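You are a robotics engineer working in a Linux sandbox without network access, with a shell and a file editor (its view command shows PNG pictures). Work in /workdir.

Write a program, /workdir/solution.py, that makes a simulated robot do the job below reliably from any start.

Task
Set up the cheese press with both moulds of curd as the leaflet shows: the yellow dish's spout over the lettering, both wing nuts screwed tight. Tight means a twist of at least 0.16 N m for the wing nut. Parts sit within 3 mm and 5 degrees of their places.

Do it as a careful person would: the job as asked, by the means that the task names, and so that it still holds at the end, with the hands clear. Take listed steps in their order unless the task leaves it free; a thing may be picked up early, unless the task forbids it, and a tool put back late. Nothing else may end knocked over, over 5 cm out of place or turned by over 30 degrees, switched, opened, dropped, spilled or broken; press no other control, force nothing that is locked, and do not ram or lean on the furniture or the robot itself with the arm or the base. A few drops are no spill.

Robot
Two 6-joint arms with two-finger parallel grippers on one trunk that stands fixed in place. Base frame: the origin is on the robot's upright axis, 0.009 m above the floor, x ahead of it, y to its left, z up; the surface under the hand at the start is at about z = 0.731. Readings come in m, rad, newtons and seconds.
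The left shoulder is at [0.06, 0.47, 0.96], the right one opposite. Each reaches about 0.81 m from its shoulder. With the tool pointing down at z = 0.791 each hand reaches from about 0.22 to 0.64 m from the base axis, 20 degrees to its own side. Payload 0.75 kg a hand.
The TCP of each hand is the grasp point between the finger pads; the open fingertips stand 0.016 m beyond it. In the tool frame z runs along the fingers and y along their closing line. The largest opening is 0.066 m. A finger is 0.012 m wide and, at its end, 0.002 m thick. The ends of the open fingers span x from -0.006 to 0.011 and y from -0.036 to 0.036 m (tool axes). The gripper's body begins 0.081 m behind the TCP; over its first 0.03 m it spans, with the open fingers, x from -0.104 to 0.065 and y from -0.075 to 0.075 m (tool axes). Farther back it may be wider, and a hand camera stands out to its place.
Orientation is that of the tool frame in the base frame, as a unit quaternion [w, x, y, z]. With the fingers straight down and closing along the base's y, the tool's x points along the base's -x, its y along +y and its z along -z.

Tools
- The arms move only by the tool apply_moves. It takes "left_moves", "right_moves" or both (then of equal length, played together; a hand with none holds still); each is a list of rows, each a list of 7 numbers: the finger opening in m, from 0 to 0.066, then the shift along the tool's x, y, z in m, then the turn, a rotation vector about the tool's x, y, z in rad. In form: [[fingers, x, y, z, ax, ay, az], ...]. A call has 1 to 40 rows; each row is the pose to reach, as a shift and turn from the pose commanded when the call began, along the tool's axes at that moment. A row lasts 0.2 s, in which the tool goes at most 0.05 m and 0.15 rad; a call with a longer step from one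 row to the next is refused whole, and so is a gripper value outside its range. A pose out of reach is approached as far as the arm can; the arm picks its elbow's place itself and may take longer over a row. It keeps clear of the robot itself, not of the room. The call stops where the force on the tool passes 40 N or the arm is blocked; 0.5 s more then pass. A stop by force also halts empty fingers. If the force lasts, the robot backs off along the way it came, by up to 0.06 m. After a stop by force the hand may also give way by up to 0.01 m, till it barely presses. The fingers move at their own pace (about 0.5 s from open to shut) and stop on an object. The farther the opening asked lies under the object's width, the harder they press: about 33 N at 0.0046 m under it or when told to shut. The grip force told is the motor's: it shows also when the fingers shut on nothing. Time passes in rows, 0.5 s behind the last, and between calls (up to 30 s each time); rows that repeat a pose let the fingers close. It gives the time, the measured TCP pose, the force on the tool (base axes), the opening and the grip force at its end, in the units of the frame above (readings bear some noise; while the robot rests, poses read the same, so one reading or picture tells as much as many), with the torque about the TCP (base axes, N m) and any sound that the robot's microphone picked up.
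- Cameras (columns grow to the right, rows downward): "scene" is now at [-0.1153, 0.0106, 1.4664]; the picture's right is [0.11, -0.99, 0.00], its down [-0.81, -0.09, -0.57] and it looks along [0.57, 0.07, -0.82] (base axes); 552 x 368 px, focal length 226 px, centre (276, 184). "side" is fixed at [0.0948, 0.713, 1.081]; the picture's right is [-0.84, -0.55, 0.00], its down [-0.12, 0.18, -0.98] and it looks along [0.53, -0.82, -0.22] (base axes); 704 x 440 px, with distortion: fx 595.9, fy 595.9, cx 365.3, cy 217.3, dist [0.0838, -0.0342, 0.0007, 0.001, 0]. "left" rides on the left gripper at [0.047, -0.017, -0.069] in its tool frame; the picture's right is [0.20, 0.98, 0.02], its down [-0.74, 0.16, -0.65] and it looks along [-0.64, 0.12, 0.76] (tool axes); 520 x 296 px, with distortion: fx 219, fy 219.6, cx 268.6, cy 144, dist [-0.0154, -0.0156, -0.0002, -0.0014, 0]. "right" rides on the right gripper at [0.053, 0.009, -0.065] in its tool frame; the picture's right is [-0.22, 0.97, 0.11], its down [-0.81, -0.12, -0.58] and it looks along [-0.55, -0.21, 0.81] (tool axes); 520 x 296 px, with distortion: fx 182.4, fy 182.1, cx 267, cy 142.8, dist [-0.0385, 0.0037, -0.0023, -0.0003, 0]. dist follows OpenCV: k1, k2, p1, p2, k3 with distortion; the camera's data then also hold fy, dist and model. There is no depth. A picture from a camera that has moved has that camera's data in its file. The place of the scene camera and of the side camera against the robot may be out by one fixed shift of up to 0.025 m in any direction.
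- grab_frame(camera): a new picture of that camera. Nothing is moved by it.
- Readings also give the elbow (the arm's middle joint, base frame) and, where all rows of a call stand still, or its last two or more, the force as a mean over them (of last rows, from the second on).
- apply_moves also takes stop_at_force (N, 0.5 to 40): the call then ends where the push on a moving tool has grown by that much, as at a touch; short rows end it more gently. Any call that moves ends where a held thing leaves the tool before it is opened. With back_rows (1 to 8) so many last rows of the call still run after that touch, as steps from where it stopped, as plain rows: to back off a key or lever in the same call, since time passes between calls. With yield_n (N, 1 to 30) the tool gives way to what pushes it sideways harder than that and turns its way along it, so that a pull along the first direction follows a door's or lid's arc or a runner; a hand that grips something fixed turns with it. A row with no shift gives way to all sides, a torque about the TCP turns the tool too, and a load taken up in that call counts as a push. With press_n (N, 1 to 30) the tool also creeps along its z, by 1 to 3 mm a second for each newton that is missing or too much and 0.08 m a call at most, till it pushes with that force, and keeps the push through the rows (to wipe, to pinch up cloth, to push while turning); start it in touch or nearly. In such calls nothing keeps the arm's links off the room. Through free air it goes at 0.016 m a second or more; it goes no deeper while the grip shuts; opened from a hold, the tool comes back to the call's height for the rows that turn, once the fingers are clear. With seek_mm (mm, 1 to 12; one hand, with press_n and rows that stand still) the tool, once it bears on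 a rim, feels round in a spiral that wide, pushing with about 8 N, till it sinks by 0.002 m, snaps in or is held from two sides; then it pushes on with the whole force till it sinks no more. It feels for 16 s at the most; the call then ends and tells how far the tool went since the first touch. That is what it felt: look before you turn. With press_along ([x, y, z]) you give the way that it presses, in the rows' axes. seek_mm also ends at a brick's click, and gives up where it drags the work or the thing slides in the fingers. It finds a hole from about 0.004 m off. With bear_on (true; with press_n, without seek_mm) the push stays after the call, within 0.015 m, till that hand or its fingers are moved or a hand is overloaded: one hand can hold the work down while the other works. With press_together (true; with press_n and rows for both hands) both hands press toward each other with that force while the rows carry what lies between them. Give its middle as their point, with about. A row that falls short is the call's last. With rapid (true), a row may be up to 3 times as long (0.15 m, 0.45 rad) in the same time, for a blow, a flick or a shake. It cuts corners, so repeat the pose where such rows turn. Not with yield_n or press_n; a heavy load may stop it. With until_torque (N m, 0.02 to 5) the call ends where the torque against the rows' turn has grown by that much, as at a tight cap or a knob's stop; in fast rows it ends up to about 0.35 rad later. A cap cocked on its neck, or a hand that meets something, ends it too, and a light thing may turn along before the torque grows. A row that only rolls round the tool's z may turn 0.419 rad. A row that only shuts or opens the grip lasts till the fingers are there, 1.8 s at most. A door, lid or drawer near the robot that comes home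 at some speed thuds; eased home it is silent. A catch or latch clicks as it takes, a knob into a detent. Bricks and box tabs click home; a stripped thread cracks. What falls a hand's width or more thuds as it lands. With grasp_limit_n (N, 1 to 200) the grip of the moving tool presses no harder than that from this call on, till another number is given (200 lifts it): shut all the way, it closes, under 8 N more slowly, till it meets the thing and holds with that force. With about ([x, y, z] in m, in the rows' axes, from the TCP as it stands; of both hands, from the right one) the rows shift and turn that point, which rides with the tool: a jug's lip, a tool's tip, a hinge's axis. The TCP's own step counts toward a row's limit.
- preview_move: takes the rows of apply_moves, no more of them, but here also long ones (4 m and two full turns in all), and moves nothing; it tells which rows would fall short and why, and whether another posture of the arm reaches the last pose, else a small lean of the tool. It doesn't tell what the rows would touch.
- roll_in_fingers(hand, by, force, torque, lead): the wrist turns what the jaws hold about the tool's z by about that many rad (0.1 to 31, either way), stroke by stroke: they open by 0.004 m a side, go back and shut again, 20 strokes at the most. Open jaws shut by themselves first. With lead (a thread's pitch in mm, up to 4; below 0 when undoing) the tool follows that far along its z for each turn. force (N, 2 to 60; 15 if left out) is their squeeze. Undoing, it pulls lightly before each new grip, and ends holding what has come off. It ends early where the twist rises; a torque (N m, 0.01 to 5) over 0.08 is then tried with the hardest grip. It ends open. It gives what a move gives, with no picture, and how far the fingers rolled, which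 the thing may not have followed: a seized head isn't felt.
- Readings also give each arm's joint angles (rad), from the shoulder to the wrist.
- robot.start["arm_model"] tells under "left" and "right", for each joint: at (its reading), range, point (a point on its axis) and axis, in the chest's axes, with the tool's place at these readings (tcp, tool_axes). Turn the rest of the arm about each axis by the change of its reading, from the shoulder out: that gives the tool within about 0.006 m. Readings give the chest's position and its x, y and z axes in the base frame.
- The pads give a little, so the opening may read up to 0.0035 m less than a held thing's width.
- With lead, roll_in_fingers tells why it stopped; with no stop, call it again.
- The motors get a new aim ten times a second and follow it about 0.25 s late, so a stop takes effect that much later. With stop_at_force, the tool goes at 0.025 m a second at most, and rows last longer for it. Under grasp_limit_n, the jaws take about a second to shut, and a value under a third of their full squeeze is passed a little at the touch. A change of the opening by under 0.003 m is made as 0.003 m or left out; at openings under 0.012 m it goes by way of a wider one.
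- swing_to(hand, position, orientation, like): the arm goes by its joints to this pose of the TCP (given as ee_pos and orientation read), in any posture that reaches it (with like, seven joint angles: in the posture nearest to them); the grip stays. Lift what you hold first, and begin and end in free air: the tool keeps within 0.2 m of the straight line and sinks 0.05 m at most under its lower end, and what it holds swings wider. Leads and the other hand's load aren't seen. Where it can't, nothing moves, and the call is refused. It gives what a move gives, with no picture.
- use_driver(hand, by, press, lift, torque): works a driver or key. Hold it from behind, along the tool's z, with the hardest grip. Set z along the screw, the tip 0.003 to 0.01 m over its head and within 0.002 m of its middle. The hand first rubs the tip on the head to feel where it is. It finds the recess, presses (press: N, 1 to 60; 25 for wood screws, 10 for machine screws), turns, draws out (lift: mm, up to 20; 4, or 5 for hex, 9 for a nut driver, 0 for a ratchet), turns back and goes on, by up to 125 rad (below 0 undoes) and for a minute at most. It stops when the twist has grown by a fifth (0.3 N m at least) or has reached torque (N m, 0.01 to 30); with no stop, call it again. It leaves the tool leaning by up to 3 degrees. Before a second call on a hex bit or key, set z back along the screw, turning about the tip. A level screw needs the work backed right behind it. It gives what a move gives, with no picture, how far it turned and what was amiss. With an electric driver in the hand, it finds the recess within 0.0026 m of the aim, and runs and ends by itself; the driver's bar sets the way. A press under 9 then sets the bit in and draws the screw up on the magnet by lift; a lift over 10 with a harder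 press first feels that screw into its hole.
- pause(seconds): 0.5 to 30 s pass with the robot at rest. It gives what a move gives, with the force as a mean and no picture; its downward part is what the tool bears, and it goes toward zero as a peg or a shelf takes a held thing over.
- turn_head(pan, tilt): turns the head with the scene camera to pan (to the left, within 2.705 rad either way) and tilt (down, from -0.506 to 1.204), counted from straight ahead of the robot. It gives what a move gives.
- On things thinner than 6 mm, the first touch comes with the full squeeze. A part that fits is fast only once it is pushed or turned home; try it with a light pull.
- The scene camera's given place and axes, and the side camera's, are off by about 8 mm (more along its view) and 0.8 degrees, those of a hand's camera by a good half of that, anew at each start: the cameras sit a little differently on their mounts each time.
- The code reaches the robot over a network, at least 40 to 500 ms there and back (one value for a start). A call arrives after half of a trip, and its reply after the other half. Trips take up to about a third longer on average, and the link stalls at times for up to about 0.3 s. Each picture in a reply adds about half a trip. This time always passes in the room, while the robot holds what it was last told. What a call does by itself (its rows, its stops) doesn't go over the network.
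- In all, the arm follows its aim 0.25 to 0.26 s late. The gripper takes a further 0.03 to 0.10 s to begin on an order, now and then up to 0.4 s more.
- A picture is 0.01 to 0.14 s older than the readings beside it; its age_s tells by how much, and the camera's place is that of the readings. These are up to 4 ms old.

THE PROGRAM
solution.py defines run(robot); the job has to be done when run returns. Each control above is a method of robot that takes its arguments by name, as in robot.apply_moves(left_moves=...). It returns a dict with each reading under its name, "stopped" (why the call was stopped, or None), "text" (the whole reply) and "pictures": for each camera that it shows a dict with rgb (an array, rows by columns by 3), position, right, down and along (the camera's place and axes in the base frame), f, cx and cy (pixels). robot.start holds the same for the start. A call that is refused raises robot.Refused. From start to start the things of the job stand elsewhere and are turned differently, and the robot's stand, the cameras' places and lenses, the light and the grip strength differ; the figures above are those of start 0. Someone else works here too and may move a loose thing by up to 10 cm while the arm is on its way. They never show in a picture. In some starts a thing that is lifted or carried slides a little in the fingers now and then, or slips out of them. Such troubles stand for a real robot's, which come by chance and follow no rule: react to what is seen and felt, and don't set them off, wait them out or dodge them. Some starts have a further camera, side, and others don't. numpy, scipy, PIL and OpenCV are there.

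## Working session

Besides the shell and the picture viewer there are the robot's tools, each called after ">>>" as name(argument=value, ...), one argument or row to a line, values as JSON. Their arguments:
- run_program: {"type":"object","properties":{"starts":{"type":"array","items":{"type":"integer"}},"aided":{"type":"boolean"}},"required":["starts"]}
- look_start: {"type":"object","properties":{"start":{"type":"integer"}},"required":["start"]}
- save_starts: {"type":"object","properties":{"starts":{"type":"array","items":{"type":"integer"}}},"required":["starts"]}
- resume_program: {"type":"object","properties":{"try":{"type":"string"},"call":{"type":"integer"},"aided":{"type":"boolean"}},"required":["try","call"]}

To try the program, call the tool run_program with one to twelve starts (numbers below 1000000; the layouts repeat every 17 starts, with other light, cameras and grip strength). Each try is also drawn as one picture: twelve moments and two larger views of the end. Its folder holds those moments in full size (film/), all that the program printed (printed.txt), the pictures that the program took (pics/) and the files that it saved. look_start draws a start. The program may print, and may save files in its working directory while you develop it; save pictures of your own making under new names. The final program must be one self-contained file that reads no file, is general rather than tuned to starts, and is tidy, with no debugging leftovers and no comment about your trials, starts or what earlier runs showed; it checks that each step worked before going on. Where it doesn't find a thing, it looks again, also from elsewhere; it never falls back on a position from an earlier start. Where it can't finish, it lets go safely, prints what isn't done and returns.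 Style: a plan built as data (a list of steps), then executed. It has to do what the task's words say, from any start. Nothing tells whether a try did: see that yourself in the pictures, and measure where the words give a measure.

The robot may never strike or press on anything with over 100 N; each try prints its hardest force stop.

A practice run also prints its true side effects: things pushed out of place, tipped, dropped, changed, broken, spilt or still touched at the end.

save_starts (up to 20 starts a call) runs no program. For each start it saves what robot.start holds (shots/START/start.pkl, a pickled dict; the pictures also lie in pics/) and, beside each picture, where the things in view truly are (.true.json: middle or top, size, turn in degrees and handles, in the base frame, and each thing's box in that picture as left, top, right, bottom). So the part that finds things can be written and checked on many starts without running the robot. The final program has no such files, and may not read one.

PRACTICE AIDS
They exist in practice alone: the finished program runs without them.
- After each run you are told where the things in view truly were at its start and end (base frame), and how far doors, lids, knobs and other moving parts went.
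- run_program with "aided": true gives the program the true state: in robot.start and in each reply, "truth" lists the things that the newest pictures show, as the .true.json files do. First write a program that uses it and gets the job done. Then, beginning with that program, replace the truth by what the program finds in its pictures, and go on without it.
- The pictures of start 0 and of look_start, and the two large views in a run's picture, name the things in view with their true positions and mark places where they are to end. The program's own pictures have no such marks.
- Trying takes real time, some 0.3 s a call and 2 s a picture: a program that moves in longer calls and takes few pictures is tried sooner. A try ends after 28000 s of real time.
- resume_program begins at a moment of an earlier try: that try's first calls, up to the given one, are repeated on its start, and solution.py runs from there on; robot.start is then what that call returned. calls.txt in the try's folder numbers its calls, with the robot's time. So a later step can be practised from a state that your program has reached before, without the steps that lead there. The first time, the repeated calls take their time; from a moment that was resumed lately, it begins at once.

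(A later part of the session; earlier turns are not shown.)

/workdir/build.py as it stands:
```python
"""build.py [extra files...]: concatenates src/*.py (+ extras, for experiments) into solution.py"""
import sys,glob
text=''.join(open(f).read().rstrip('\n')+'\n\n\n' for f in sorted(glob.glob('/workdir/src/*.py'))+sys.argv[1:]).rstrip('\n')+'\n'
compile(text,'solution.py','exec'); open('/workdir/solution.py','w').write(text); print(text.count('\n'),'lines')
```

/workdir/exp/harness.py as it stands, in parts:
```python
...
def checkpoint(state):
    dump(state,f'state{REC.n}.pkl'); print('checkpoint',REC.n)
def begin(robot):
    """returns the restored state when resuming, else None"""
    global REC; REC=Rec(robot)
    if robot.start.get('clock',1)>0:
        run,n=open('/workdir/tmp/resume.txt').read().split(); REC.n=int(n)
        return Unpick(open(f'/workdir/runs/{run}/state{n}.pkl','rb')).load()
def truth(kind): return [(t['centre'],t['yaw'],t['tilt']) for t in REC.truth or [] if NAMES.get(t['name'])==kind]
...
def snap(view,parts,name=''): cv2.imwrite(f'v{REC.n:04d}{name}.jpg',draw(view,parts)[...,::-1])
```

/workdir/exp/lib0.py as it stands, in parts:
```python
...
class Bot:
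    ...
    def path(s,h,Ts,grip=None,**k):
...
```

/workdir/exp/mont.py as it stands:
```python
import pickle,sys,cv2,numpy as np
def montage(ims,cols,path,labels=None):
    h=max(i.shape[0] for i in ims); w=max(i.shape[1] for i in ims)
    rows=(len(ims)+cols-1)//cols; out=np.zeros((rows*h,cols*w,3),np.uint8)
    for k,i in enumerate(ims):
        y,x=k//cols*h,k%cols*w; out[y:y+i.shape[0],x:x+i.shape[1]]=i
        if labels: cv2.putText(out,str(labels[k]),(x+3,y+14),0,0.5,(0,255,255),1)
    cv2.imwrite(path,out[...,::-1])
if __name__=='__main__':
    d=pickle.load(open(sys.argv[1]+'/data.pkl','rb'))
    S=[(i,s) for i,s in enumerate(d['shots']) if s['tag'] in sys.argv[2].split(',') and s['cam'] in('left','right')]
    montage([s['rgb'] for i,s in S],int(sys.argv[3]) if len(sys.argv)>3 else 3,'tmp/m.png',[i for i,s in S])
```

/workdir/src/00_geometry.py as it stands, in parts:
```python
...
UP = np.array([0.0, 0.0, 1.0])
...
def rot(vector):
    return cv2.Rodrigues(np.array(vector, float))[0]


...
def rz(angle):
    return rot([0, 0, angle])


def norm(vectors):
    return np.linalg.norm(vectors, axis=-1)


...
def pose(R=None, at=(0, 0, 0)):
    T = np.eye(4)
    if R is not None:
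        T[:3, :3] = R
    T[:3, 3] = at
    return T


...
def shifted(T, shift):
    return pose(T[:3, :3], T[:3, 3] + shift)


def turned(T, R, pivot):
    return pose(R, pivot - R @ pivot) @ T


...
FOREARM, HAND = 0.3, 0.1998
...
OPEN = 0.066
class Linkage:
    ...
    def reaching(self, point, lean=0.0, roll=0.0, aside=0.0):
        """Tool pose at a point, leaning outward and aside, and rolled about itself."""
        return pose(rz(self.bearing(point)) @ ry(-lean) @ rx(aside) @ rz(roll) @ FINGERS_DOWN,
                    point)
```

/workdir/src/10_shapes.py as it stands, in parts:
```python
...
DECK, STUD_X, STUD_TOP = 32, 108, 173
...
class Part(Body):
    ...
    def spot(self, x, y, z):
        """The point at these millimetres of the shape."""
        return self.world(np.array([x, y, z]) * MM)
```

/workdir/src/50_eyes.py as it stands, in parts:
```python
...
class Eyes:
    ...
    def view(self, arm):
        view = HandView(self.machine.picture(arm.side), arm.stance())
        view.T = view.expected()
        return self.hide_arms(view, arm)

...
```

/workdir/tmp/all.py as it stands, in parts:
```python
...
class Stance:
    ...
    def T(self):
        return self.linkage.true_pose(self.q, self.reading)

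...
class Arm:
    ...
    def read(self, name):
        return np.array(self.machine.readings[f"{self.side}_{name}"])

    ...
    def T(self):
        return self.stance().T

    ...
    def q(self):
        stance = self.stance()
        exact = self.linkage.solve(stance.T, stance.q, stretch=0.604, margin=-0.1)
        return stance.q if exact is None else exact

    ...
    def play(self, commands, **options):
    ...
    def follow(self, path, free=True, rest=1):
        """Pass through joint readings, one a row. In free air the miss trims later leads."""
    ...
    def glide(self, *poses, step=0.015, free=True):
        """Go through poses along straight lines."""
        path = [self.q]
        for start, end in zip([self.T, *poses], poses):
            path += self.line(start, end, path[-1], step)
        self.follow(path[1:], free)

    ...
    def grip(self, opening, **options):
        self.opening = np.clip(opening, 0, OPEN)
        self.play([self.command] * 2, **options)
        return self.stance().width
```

>>> run_program(
  starts=[2],
  aided=true,
)

```text
start 2: the program crashed; ended at 0 s after 0 calls; force stops 0; side effects: none; picture: runs/010_start2/film.png
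truly, at the start (base frame, m): whey dish middle [0.521, 0.155, 0.758], turned -55.0 degrees; filled curd mould middle [0.69, 0.063, 0.78], turned 107.0 degrees; wooden follower middle [0.41, -0.018, 0.77], turned -100.0 degrees; filled curd mould middle [0.333, -0.543, 0.776], turned -87.0 degrees; wooden follower middle [0.399, -0.435, 0.77], turned -21.0 degrees; press beam middle [0.658, -0.172, 0.756], turned -98.0 degrees; wing nut middle [0.499, -0.43, 0.758], turned 151.0 degrees; wing nut middle [0.578, -0.618, 0.758], turned -38.0 degrees; cheese press base middle [0.493, -0.21, 0.829], turned -97.0 degrees; press parts board middle [0.531, -0.214, 0.745], turned -97.0 degrees
truly, at the end (base frame, m): whey dish middle [0.521, 0.155, 0.758], turned -55.0 degrees; filled curd mould middle [0.69, 0.063, 0.78], turned 107.0 degrees; wooden follower middle [0.41, -0.018, 0.77], turned -100.0 degrees; filled curd mould middle [0.333, -0.543, 0.776], turned -87.0 degrees; wooden follower middle [0.399, -0.435, 0.77], turned -21.0 degrees; press beam middle [0.658, -0.172, 0.756], turned -98.0 degrees; wing nut middle [0.499, -0.43, 0.758], turned 151.0 degrees; wing nut middle [0.578, -0.618, 0.758], turned -38.0 degrees; cheese press base middle [0.493, -0.21, 0.829], turned -97.0 degrees; press parts board middle [0.531, -0.214, 0.745], turned -97.0 degrees
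Traceback (most recent call last):
  File "solution.py", line 1122, in run
    m=Machine(REC); eyes=Eyes(m,[Arm(m,h) for h in SIDES]); eyes.survey(); checkpoint(eyes)
                                                            ~~~~~~~~~~~^^
  File "solution.py", line 1061, in survey
    arm.glide(shifted(arm.T, UP * max(1.04 - arm.T[2, 3], 0)), step=0.03)
    ~~~~~~~~~^^^^^^^^^^^^^^^^^^^^^^^^^^^^^^^^^^^^^^^^^^^^^^^^^^^^^^^^^^^^
  File "solution.py", line 987, in glide
    path += self.line(start, end, path[-1], step)
            ~~~~~~~~~^^^^^^^^^^^^^^^^^^^^^^^^^^^^
  File "solution.py", line 980, in line
    path.append(self.joints(twisted(start, share * change), path[-1]))
                ~~~~~~~~~~~^^^^^^^^^^^^^^^^^^^^^^^^^^^^^^^^^^^^^^^^^^
  File "solution.py", line 943, in joints
    raise Setback(f"out of the {self.side} arm's reach")
<run_path>.Setback: out of the left arm's reach
```

```bash
cd /workdir; ls runs/010_start2; tail -22 runs/010_start2/log.txt
```

```text
film
film.png
log.txt
pics
printed.txt
solution.py
```

```bash
cd /workdir && python - <<'E'
s=open('src/50_eyes.py').read()
s=s.replace("arm.glide(shifted(arm.T, UP * max(1.04 - arm.T[2, 3], 0)), step=0.03)","arm.follow(arm.q + np.linspace(0, 1, 5)[1:, None] * [0, -0.22, 0.1, 0, 0.1, 0])")
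open('src/50_eyes.py','w').write(s)
E
python build.py exp/harness.py exp/e5.py
```

```text
1150 lines
```

>>> run_program(
  starts=[2],
  aided=true,
)

```text
start 2: the program ran to its end; ended at 212 s after 106 calls; force stops 0; side effects: press nut is still touched; picture: runs/011_start2/film.png
truly, at the start (base frame, m): whey dish middle [0.521, 0.155, 0.758], turned -55.0 degrees; filled curd mould middle [0.69, 0.063, 0.78], turned 107.0 degrees; wooden follower middle [0.41, -0.018, 0.77], turned -100.0 degrees; filled curd mould middle [0.333, -0.543, 0.776], turned -87.0 degrees; wooden follower middle [0.399, -0.435, 0.77], turned -21.0 degrees; press beam middle [0.658, -0.172, 0.756], turned -98.0 degrees; wing nut middle [0.499, -0.43, 0.758], turned 151.0 degrees; wing nut middle [0.578, -0.618, 0.758], turned -38.0 degrees; cheese press base middle [0.493, -0.21, 0.829], turned -97.0 degrees; press parts board middle [0.531, -0.214, 0.745], turned -97.0 degrees
truly, at the end (base frame, m): whey dish middle [0.521, 0.155, 0.758], turned -55.0 degrees; filled curd mould middle [0.689, 0.063, 0.78], turned 107.0 degrees; wooden follower middle [0.41, -0.018, 0.77], turned -100.0 degrees; filled curd mould middle [0.333, -0.543, 0.776], turned -87.0 degrees; wooden follower middle [0.399, -0.435, 0.77], turned -21.0 degrees; press beam middle [0.658, -0.172, 0.756], turned -98.0 degrees; wing nut middle [0.482, -0.312, 0.916], turned 59.0 degrees; wing nut middle [0.578, -0.618, 0.758], turned -38.0 degrees; cheese press base middle [0.493, -0.211, 0.829], turned -96.0 degrees; press parts board middle [0.53, -0.214, 0.745], turned -97.0 degrees; leaflet middle [0.793, -0.276, 0.868], turned -97.0 degrees
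92], -74.0, 1)] [([0.493, -0.21, 0.829], -97.0, 0)]
86 down [ 0.2  0.3 -1.8] [9.1 2.7 0.4] [-170.  240.    0.] 0.0172 [([0.481, -0.312, 0.919], -74.0, 1)] [([0.493, -0.21, 0.829], -97.0, 0)]
88 turn [-0.1  0.3 -1.9] [ 6.1  2.9 -1.2] [ 10. -70.  20.] 0.0172 [([0.481, -0.311, 0.919], -99.0, 1)] [([0.493, -0.21, 0.829], -97.0, 0)]
90 turn [-0.2  0.1 -2. ] [ 2.9  1.4 -1.1] [  30. -220.   50.] 0.0172 [([0.48, -0.311, 0.919], -125.0, 2)] [([0.493, -0.21, 0.829], -97.0, 0)]
92 turn [-0.5  0.2 -2. ] [ 4.6  1.5 -1.3] [  60. -150.   10.] 0.0172 [([0.48, -0.311, 0.919], -151.0, 3)] [([0.493, -0.21, 0.829], -97.0, 0)]
94 turn [-0.7  0.5 -2.1] [ 5.7  2.3 -0.6] [  20. -130.   40.] 0.0172 [([0.48, -0.311, 0.919], -176.0, 3)] [([0.493, -0.21, 0.829], -97.0, 0)]
96 turn [-1.   0.6 -2.3] [ 6.2  2.9 -0.1] [  0. -80.  10.] 0.0172 [([0.48, -0.311, 0.919], 158.0, 4)] [([0.493, -0.21, 0.829], -97.0, 0)]
98 turn [-1.   1.  -2.9] [ 6.2  1.4 -1.6] [ 110. -200.   20.] 0.0172 [([0.48, -0.311, 0.918], 132.0, 4)] [([0.493, -0.21, 0.829], -97.0, 0)]
100 turn [-1.1  1.4 -2.9] [ 4.7  2.  -1.9] [ 30. -50. -20.] 0.0172 [([0.48, -0.311, 0.918], 106.0, 5)] [([0.493, -0.21, 0.829], -97.0, 0)]
102 turn [-0.9  1.4 -2.9] [ 3.5  0.5 -2. ] [ 100. -300.   10.] 0.0172 [([0.48, -0.311, 0.918], 81.0, 5)] [([0.493, -0.21, 0.829], -97.0, 0)]
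104 open [-1.   1.7 -2.9] [ 7.   2.4 -1. ] [100. -30.   0.] 0.0403 [([0.481, -0.312, 0.916], 85.0, 0)] [([0.493, -0.21, 0.829], -97.0, 0)]
clock: 211.2
left_ee_pos: [0.3512, 0.6063, 1.0269]
left_orientation: [-0.004, -0.217, 0.976, 0.001]
left_force: [6.4, 3.0, 2.5]
left_mean force: [6.67, 3.08, 2.36]
left_moment: [-0.15, 0.22, 0.01]
left_grip_width: 0.066
left_grasp_force: 0.0
left_joint angles: [-0.436, -0.113, 0.0, 1.812, -0.003, 1.452, 0.0]
left_elbow: [0.083, 0.4808, 1.2649]
right_ee_pos: [0.4828, -0.3121, 0.9314]
right_orientation: [0.021, 0.89, 0.456, -0.02]
right_force: [-0.1, 1.2, 1.7]
right_mean force: [-0.05, 0.39, 2.04]
right_moment: [-0.05, 0.11, 0.07]
right_grip_width: 0.0033
right_grasp_force: 24.5
right_joint angles: [0.379, 0.393, 0.0, 1.459, -0.047, 1.325, 2.585]
right_elbow: [0.2179, -0.407, 1.2142]
chest position: [-0.0001, 0.0001, 0.96]
chest axes: [[1.0, 0.0, -0.0001], [0.0, 1.0, -0.0001], [0.0001, 0.0001, 1.0]]
head pan, tilt: [-0.101, 0.82]
fingers rolled: 3.281
strokes: 5
stopped: the grip shut on nothing
106 rolled [2.  3.4 0.3] [-0.1  1.2  1.7] [-50. 110.  70.] 0.0033 [([0.482, -0.312, 0.916], 59.0, 0)] [([0.493, -0.211, 0.829], -96.0, 0)]
```

```bash
cd /workdir; ls runs/011_start2; tail -22 runs/011_start2/log.txt | cut -c1-260
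```

```text
calls.txt
film
film.png
log.txt
pics
printed.txt
solution.py
state56.pkl
state74.pkl
v0059.jpg
v0064.jpg
v0067.jpg
v0075.jpg
v0079.jpg
v0081.jpg
v0083.jpg
v0086.jpg
v0088.jpg
v0090.jpg
v0092.jpg
v0094.jpg
v0096.jpg
v0098.jpg
v0100.jpg
v0102.jpg
v0104.jpg
v0106.jpg
70 apply_moves right {'right_moves': 1} 120.7 None [0.4803, -0.3146, 0.9329] [10.6, 3.1, -0.8] [-0.02, 0.22, -0.02] 0.0172 24.1 []
71 apply_moves right {'right_moves': 1} 121.8 None [0.4803, -0.3146, 0.9329] [9.2, 4.3, -0.6] [-0.05, 0.24, -0.02] 0.0172 24.1 []
72 apply_moves right {'right_moves': 1} 122.9 None [0.4817, -0.3146, 0.9328] [12.6, 4.5, -0.5] [-0.02, 0.29, -0.02] 0.0172 24.3 []
73 apply_moves right {'right_moves': 1} 124.0 None [0.4812, -0.3143, 0.9328] [5.8, 2.8, -3.5] [0.03, -0.32, 0.01] 0.0172 24.3 []
74 apply_moves right {'right_moves': 1} 125.0 None [0.4812, -0.3143, 0.9327] [11.2, 4.4, -1.7] [0.0, -0.15, 0.02] 0.0172 23.6 []
76 apply_moves right {'right_moves': 1} 126.5 None [0.4802, -0.3147, 0.9321] [12.4, 3.8, 0.7] [-0.04, 0.22, 0.03] 0.0172 23.8 []
77 apply_moves right {'right_moves': 1} 127.5 None [0.4802, -0.3147, 0.9321] [11.9, 4.0, -0.1] [-0.14, 0.15, 0.04] 0.0172 23.8 []
78 apply_moves right {'right_moves': 1} 128.6 None [0.4802, -0.3147, 0.9322] [7.5, 2.8, -1.7] [-0.11, 0.04, 0.01] 0.0172 23.9 []
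80 apply_moves right {'right_moves': 1} 130.1 None [0.4807, -0.3145, 0.9322] [9.8, 2.7, 0.6] [-0.17, 0.22, 0.01] 0.0172 23.4 []
82 apply_moves right {'right_moves': 1} 131.7 None [0.4807, -0.3143, 0.9303] [9.5, 2.9, 1.1] [-0.14, 0.23, 0.02] 0.0172 23.4 []
84 apply_moves right {'right_moves': 1} 133.3 None [0.4812, -0.314, 0.9303] [7.8, 3.1, 1.8] [-0.15, 0.27, 0.0] 0.0172 23.4 []
85 apply_moves right {'right_moves': 1} 134.3 None [0.4807, -0.3143, 0.9295] [9.1, 2.7, 0.4] [-0.17, 0.24, 0.0] 0.0172 23.6 []
87 apply_moves right {'right_moves': 3} 136.4 None [0.4806, -0.3141, 0.9293] [6.1, 2.9, -1.2] [0.01, -0.07, 0.02] 0.0172 24.5 []
89 apply_moves right {'right_moves': 3} 138.5 None [0.4807, -0.3142, 0.9292] [2.9, 1.4, -1.1] [0.03, -0.22, 0.05] 0.0172 24.0 []
91 apply_moves right {'right_moves': 3} 140.5 None [0.4807, -0.3141, 0.9292] [4.6, 1.5, -1.3] [0.06, -0.15, 0.01] 0.0172 24.0 []
93 apply_moves right {'right_moves': 3} 142.5 None [0.4807, -0.314, 0.9291] [5.7, 2.3, -0.6] [0.02, -0.13, 0.04] 0.0172 24.4 []
95 apply_moves right {'right_moves': 3} 144.5 None [0.4806, -0.3141, 0.929] [6.2, 2.9, -0.1] [0.0, -0.08, 0.01] 0.0172 23.9 []
97 apply_moves right {'right_moves': 3} 146.6 None [0.4806, -0.3139, 0.9284] [6.2, 1.4, -1.6] [0.11, -0.2, 0.02] 0.0172 24.4 []
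99 apply_moves right {'right_moves': 3} 148.6 None [0.4805, -0.3138, 0.9284] [4.7, 2.0, -1.9] [0.03, -0.05, -0.02] 0.0172 24.0 []
101 apply_moves right {'right_moves': 3} 150.6 None [0.4805, -0.314, 0.9284] [3.5, 0.5, -2.0] [0.1, -0.3, 0.01] 0.0172 24.1 []
103 apply_moves right {'right_moves': 2} 152.7 None [0.4803, -0.3137, 0.9284] [7.0, 2.4, -1.0] [0.1, -0.03, 0.0] 0.0403 0.1 []
105 roll_in_fingers right {'by': 12.56, 'lead': 1.25} 211.2 the grip shut on nothing [0.4828, -0.3121, 0.9314] [-0.1, 1.2, 1.7] [-0.05, 0.11, 0.07] 0.0033 24.5 ['fingers rolled: 3.281', 'strokes: 5', 'stopped: the grip shut on nothing']
```

```bash
cd /workdir && head -12 runs/011_start2/printed.txt; cat > exp/v.py <<'E'
"""v.py run cols scale names... [crop x0,y0,x1,y1 by env C]: montage of saved pictures -> tmp/m.png"""
import sys,cv2,glob,os
sys.path.insert(0,'/workdir/exp')
from mont import montage
run=glob.glob('/workdir/runs/'+sys.argv[1])[0]; F=[f for n in sys.argv[4:] for f in sorted(glob.glob(f'{run}/v{int(n):04d}*.jpg' if n.isdigit() else f'{run}/{n}'))]
I=[cv2.imread(f)[...,::-1] for f in F]
if os.environ.get('C'):
    x0,y0,x1,y1=map(int,os.environ['C'].split(',')); I=[i[y0:y1,x0:x1] for i in I]
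k=float(sys.argv[3]); montage([cv2.resize(i,None,fx=k,fy=k,interpolation=cv2.INTER_AREA if k<1 else cv2.INTER_CUBIC) for i in I],int(sys.argv[2]),'/workdir/tmp/m.png',[os.path.basename(f)[:-4] for f in F])
E
python exp/v.py 011_start2 2 .65 59 64 67 86 104 106
```

```text
checkpoint 56
nut [ -0.1   0.3  -0.3  -2.7   0.  -10.7] 0.7003017089793384
at grasp [ 0.6 -0.8  0.4 -2.9 -1.7 -4.4]
width 0.0178
in hand [ -0.2  -0.4   1.8  27.2 -37.2   1.8] 0.6490419416183119 [([0.498, -0.429, 0.951], 151.0, 1), ([0.578, -0.618, 0.758], -38.0, 0)]
stud [-0.5 -0.8 -1. ] [  0.5  -0.3   2.2  14.9 -49.2   2.7]
checkpoint 74
75 above [0.6 0.3 1.4] [11.2  4.4 -1.7] [   0. -150.   20.] 0.0172 [([0.481, -0.312, 0.922], -74.0, 1)] [([0.493, -0.21, 0.829], -97.0, 0)]
79 down [-0.4 -0.2  0.9] [ 7.5  2.8 -1.7] [-110.   40.   10.] 0.0172 [([0.48, -0.312, 0.922], -74.0, 1)] [([0.493, -0.21, 0.829], -97.0, 0)]
81 down [0.1 0.  0.9] [9.8 2.7 0.6] [-170.  220.   10.] 0.0172 [([0.481, -0.312, 0.922], -74.0, 1)] [([0.493, -0.21, 0.829], -97.0, 0)]
83 down [ 0.1  0.3 -1. ] [9.5 2.9 1.1] [-140.  230.   20.] 0.0172 [([0.481, -0.312, 0.92], -74.0, 1)] [([0.493, -0.21, 0.829], -97.0, 0)]
86 down [ 0.2  0.3 -1.8] [9.1 2.7 0.4] [-170.  240.    0.] 0.0172 [([0.481, -0.312, 0.919], -74.0, 1)] [([0.493, -0.21, 0.829], -97.0, 0)]
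```

View /workdir/tmp/m.png

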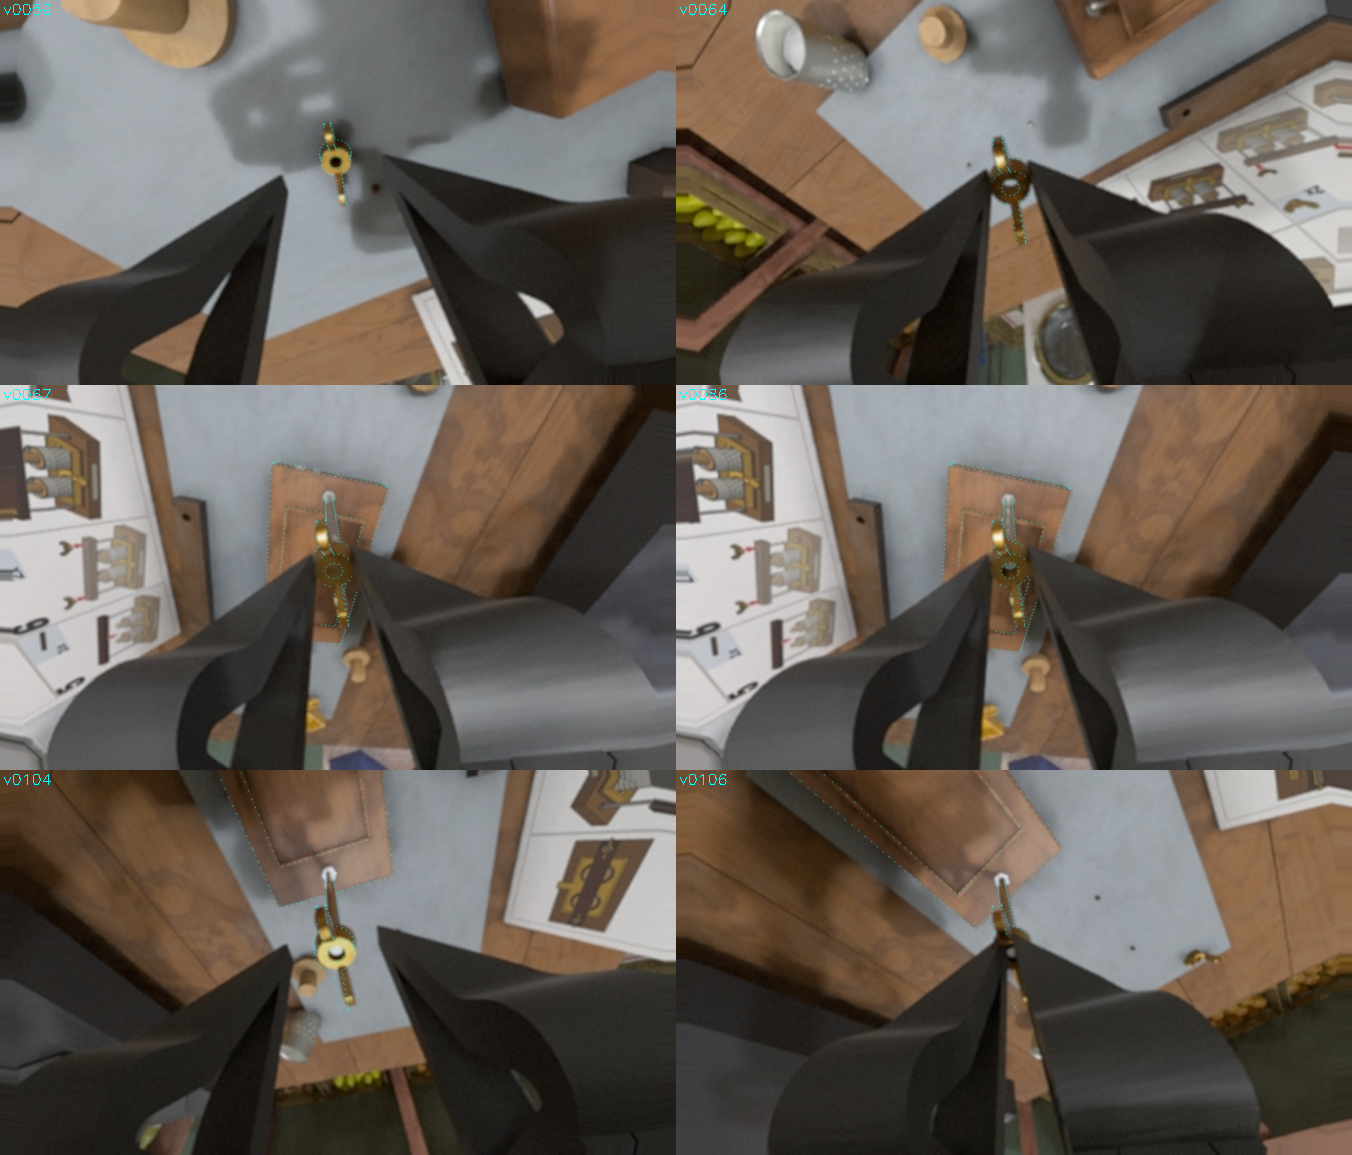

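```bash
cd /workdir
cat > exp/e6.py <<'E'
def run(robot):
    eyes,nut,rel=begin(robot)
    m=eyes.machine; a=eyes.arms[1]; L=a.linkage; W=eyes.scene; base=W.base
    top=lambda:base.spot(STUD_X,0,STUD_TOP)
    def align(n=6):
        for i in range(n):
            e=top()-(a.T@rel)[:3,3]
            if norm(e[:2])<.0004: break
            e[2]=0; z=a.T[:3,2]; a.play([turned(a.command,rot(np.cross(z,e)/HAND),a.command[:3,3]-HAND*a.command[:3,2])])
    def state(t):
        v=eyes.view(a); snap(v,[base]); print(REC.n,t,((a.T@rel)[:3,3]-top())*1e3,a.read('force'),a.read('moment')*1e3,a.read('grip_width'),round(a.q[5],2),truth('nut')[:1],truth('base'))
    for i in range(4):
        align(2); a.play([shifted(a.command,-.003*UP)])
    state('down'); a.grip(.04); state('open'); checkpoint((eyes,nut,rel))
    for k in range(12):
        a.grip(OPEN); q=a.q[5]; d=-2.85-q; n=int(abs(d)/.4)+1; C=a.command
        a.play([C@pose(rz(d*(i+1)/n)) for i in range(n)]); state('back') if k<2 else 0
        a.grip(.028); C=a.command; d=5.7; n=15
        a.play([C@pose(rz(d*(i+1)/n),(0,0,.0005*(i+1)/n)) for i in range(n)]); state('stroke')
E
python build.py exp/harness.py exp/e6.py; echo 011_start2 74 > tmp/resume.txt
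```

```text
1137 lines
```

>>> resume_program(
  try="011_start2",
  call=74,
  aided=true,
)

```text
start 2: the program crashed; ended at 145 s after 16 calls; force stops 0; side effects: the hand isn't clear of press nut; picture: runs/012_start2/film.png
truly, at the start (base frame, m): whey dish middle [0.521, 0.155, 0.758], turned -55.0 degrees; filled curd mould middle [0.69, 0.063, 0.78], turned 107.0 degrees; wooden follower middle [0.41, -0.018, 0.77], turned -100.0 degrees; filled curd mould middle [0.333, -0.543, 0.776], turned -87.0 degrees; wooden follower middle [0.399, -0.435, 0.77], turned -21.0 degrees; press beam middle [0.658, -0.172, 0.756], turned -98.0 degrees; wing nut middle [0.499, -0.43, 0.758], turned 151.0 degrees; wing nut middle [0.578, -0.618, 0.758], turned -38.0 degrees; cheese press base middle [0.493, -0.21, 0.829], turned -97.0 degrees; press parts board middle [0.531, -0.214, 0.745], turned -97.0 degrees
truly, at the end (base frame, m): whey dish middle [0.521, 0.155, 0.758], turned -55.0 degrees; filled curd mould middle [0.69, 0.063, 0.78], turned 107.0 degrees; wooden follower middle [0.41, -0.018, 0.77], turned -100.0 degrees; filled curd mould middle [0.333, -0.543, 0.776], turned -87.0 degrees; wooden follower middle [0.399, -0.435, 0.77], turned -21.0 degrees; press beam middle [0.658, -0.172, 0.756], turned -98.0 degrees; wing nut middle [0.483, -0.312, 0.916], turned 154.0 degrees; wing nut middle [0.578, -0.618, 0.758], turned -38.0 degrees; cheese press base middle [0.494, -0.211, 0.829], turned -96.0 degrees; press parts board middle [0.53, -0.214, 0.745], turned -97.0 degrees; leaflet middle [0.793, -0.276, 0.868], turned -97.0 degrees
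83 down [ 0.   0.3 -2.2] [7.4 2.8 2.2] [-60. 240.   0.] 0.0172 -1.5 [([0.481, -0.312, 0.919], -73.0, 1)] [([0.493, -0.21, 0.829], -97.0, 0)]
85 open [ 0.   0.3 -2.2] [-0.1 -0.1  0.2] [ 30. -60.  20.] 0.0403 -1.5 [([0.481, -0.312, 0.916], -73.0, 0)] [([0.493, -0.21, 0.829], -97.0, 0)]
checkpoint 85
88 back [-0.3  0.9 -2.2] [-0.3 -0.3 -0.5] [ 170. -200.  -30.] 0.066 -2.84 [([0.481, -0.312, 0.916], -73.0, 0)] [([0.493, -0.21, 0.829], -97.0, 0)]
Traceback (most recent call last):
  File "solution.py", line 1137, in run
    a.play([C@pose(rz(d*(i+1)/n),(0,0,.0005*(i+1)/n)) for i in range(n)]); state('stroke')
    ~~~~~~^^^^^^^^^^^^^^^^^^^^^^^^^^^^^^^^^^^^^^^^^^^^^^^^^^^^^^^^^^^^^^^
  File "solution.py", line 960, in play
    raise Setback(f"the {self.side} arm was stopped: {reply['stopped']}")
<run_path>.Setback: the right arm was stopped: stopped in row 10 (right hand): the held thing left the tool; the commanded pose is now the measured one
```

```bash
cd /workdir; ls runs; head -8 runs/012*/printed.txt
```

```text
002_start0
003_start13
003_start6
004_start2
005_start0
005_start1
005_start10
005_start15
005_start16
005_start2
005_start4
005_start5
005_start9
006_start0
007_start0
008_start0
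009_start0
010_start2
011_start2
012_start2
83 down [ 0.   0.3 -2.2] [7.4 2.8 2.2] [-60. 240.   0.] 0.0172 -1.5 [([0.481, -0.312, 0.919], -73.0, 1)] [([0.493, -0.21, 0.829], -97.0, 0)]
85 open [ 0.   0.3 -2.2] [-0.1 -0.1  0.2] [ 30. -60.  20.] 0.0403 -1.5 [([0.481, -0.312, 0.916], -73.0, 0)] [([0.493, -0.21, 0.829], -97.0, 0)]
checkpoint 85
88 back [-0.3  0.9 -2.2] [-0.3 -0.3 -0.5] [ 170. -200.  -30.] 0.066 -2.84 [([0.481, -0.312, 0.916], -73.0, 0)] [([0.493, -0.21, 0.829], -97.0, 0)]
Traceback (most recent call last):
```

```bash
cd /workdir && python - <<'E'
s=open('exp/e6.py').read()
s=s[:s.index("    for i in range(4):\n        align")]+'''    def roll(to,dz=0):
        d=to-a.q[5]; n=int(abs(d)/.4)+1; C=a.command
        try: a.play([C@pose(rz(d*(i+1)/n),(0,0,dz*(i+1)/n)) for i in range(n)])
        except Setback as e: print(e)
    def centre(h):
        G=L.reaching(top()+h*UP,0,0); G=G@pose(rz(a.q[5])); a.glide(G,step=.004)
    for k in range(10):
        a.grip(OPEN); roll(-2.85); eyes.view(a); z=truth('nut')[0][0][2]-.916
        centre(-.007+z+.016+.003); state('back')
        a.grip(.028); roll(2.85); state('stroke')
'''
open('exp/e6.py','w').write(s)
E
python build.py exp/harness.py exp/e6.py; echo 012_start2 85 > tmp/resume.txt; head -3 runs/012_start2/calls.txt; tail -3 runs/012_start2/calls.txt
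```

```text
1139 lines
1 1.7 s apply_moves
2 3.5 s apply_moves
3 6.4 s swing_to
88 139.8 s grab_frame
89 141.4 s apply_moves
90 144.5 s apply_moves
```

>>> resume_program(
  try="012_start2",
  call=85,
  aided=true,
)

```text
start 2: the program crashed; ended at 196 s after 38 calls; force stops 0; side effects: press nut is still touched; picture: runs/013_start2/film.png
truly, at the start (base frame, m): whey dish middle [0.521, 0.155, 0.758], turned -55.0 degrees; filled curd mould middle [0.69, 0.063, 0.78], turned 107.0 degrees; wooden follower middle [0.41, -0.018, 0.77], turned -100.0 degrees; filled curd mould middle [0.333, -0.543, 0.776], turned -87.0 degrees; wooden follower middle [0.399, -0.435, 0.77], turned -21.0 degrees; press beam middle [0.658, -0.172, 0.756], turned -98.0 degrees; wing nut middle [0.499, -0.43, 0.758], turned 151.0 degrees; wing nut middle [0.578, -0.618, 0.758], turned -38.0 degrees; cheese press base middle [0.493, -0.21, 0.829], turned -97.0 degrees; press parts board middle [0.531, -0.214, 0.745], turned -97.0 degrees
truly, at the end (base frame, m): whey dish middle [0.521, 0.155, 0.758], turned -55.0 degrees; filled curd mould middle [0.69, 0.063, 0.78], turned 107.0 degrees; wooden follower middle [0.41, -0.018, 0.77], turned -100.0 degrees; filled curd mould middle [0.333, -0.543, 0.776], turned -87.0 degrees; wooden follower middle [0.399, -0.435, 0.77], turned -21.0 degrees; press beam middle [0.658, -0.172, 0.756], turned -98.0 degrees; wing nut middle [0.476, -0.309, 0.913], turned 119.0 degrees; wing nut middle [0.578, -0.618, 0.758], turned -38.0 degrees; cheese press base middle [0.49, -0.207, 0.829], turned -98.0 degrees; press parts board middle [0.53, -0.214, 0.745], turned -97.0 degrees; leaflet middle [0.793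, -0.276, 0.868], turned -97.0 degrees
90 back [ 0.4  0.3 -8.7] [-0.2  0.6  3.6] [-170.  220.   20.] 0.066 -2.89 [([0.481, -0.312, 0.916], -73.0, 0)] [([0.493, -0.21, 0.829], -97.0, 0)]
93 stroke [ -0.7   0.9 -10.8] [-3.8 -1.  -0.8] [  40. -310.  -10.] 0.0459 2.84 [([0.481, -0.312, 0.915], -41.0, 0)] [([0.492, -0.21, 0.829], -97.0, 0)]
98 back [ 1.1  0.6 -8.9] [ 0.7  1.  -5.8] [ 150. -230.  -10.] 0.0657 -2.88 [([0.481, -0.312, 0.915], -41.0, 0)] [([0.492, -0.21, 0.829], -97.0, 0)]
101 stroke [ 1.9 -1.2 -5.6] [ 3.7  1.5 -3.4] [ 160. -230.   10.] 0.0281 2.84 [([0.481, -0.312, 0.914], 77.0, 0)] [([0.493, -0.21, 0.829], -96.0, 0)]
106 back [  0.7   1.4 -12.1] [-2.7 -1.8  1.5] [ 120. -170.  -40.] 0.066 -2.88 [([0.481, -0.312, 0.914], 77.0, 0)] [([0.493, -0.21, 0.829], -96.0, 0)]
109 stroke [ -0.4   1.2 -13.8] [-4.7 -2.2 -0.1] [ 180. -210.   40.] 0.0449 2.84 [([0.481, -0.312, 0.913], 109.0, 0)] [([0.492, -0.21, 0.829], -97.0, 0)]
114 back [ -0.2   0.1 -10.7] [11.5  4.3 -0.3] [-10. 230. -50.] 0.066 -2.87 [([0.481, -0.312, 0.913], 109.0, 0)] [([0.492, -0.21, 0.829], -97.0, 0)]
the right arm was stopped: stopped in row 3 (right hand): the held thing left the tool; the commanded pose is now the measured one
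117 stroke [  0.7  -1.7 -10.5] [2.5 0.2 0.2] [-40. -40.  10.] 0.0281 -1.87 [([0.478, -0.311, 0.913], 107.0, 0)] [([0.491, -0.209, 0.829], -97.0, 0)]
122 back [ 1.6  0.8 -8. ] [-4.5 -2.4 -2.8] [  40. -180.    0.] 0.066 -2.88 [([0.478, -0.311, 0.913], 107.0, 0)] [([0.491, -0.209, 0.829], -97.0, 0)]
Traceback (most recent call last):
  File "solution.py", line 1139, in run
    a.grip(.028); roll(2.85); state('stroke')
    ~~~~~~^^^^^^
  File "solution.py", line 1001, in grip
    self.play([self.command] * 2, **options)
    ~~~~~~~~~^^^^^^^^^^^^^^^^^^^^^^^^^^^^^^^
  File "solution.py", line 960, in play
    raise Setback(f"the {self.side} arm was stopped: {reply['stopped']}")
<run_path>.Setback: the right arm was stopped: stopped in row 2 (right hand): the held thing left the tool; the commanded pose is now the measured one
```

```bash
cd /workdir; head -12 runs/013*/printed.txt
```

```text
90 back [ 0.4  0.3 -8.7] [-0.2  0.6  3.6] [-170.  220.   20.] 0.066 -2.89 [([0.481, -0.312, 0.916], -73.0, 0)] [([0.493, -0.21, 0.829], -97.0, 0)]
93 stroke [ -0.7   0.9 -10.8] [-3.8 -1.  -0.8] [  40. -310.  -10.] 0.0459 2.84 [([0.481, -0.312, 0.915], -41.0, 0)] [([0.492, -0.21, 0.829], -97.0, 0)]
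98 back [ 1.1  0.6 -8.9] [ 0.7  1.  -5.8] [ 150. -230.  -10.] 0.0657 -2.88 [([0.481, -0.312, 0.915], -41.0, 0)] [([0.492, -0.21, 0.829], -97.0, 0)]
101 stroke [ 1.9 -1.2 -5.6] [ 3.7  1.5 -3.4] [ 160. -230.   10.] 0.0281 2.84 [([0.481, -0.312, 0.914], 77.0, 0)] [([0.493, -0.21, 0.829], -96.0, 0)]
106 back [  0.7   1.4 -12.1] [-2.7 -1.8  1.5] [ 120. -170.  -40.] 0.066 -2.88 [([0.481, -0.312, 0.914], 77.0, 0)] [([0.493, -0.21, 0.829], -96.0, 0)]
109 stroke [ -0.4   1.2 -13.8] [-4.7 -2.2 -0.1] [ 180. -210.   40.] 0.0449 2.84 [([0.481, -0.312, 0.913], 109.0, 0)] [([0.492, -0.21, 0.829], -97.0, 0)]
114 back [ -0.2   0.1 -10.7] [11.5  4.3 -0.3] [-10. 230. -50.] 0.066 -2.87 [([0.481, -0.312, 0.913], 109.0, 0)] [([0.492, -0.21, 0.829], -97.0, 0)]
the right arm was stopped: stopped in row 3 (right hand): the held thing left the tool; the commanded pose is now the measured one
117 stroke [  0.7  -1.7 -10.5] [2.5 0.2 0.2] [-40. -40.  10.] 0.0281 -1.87 [([0.478, -0.311, 0.913], 107.0, 0)] [([0.491, -0.209, 0.829], -97.0, 0)]
122 back [ 1.6  0.8 -8. ] [-4.5 -2.4 -2.8] [  40. -180.    0.] 0.066 -2.88 [([0.478, -0.311, 0.913], 107.0, 0)] [([0.491, -0.209, 0.829], -97.0, 0)]
Traceback (most recent call last):
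```

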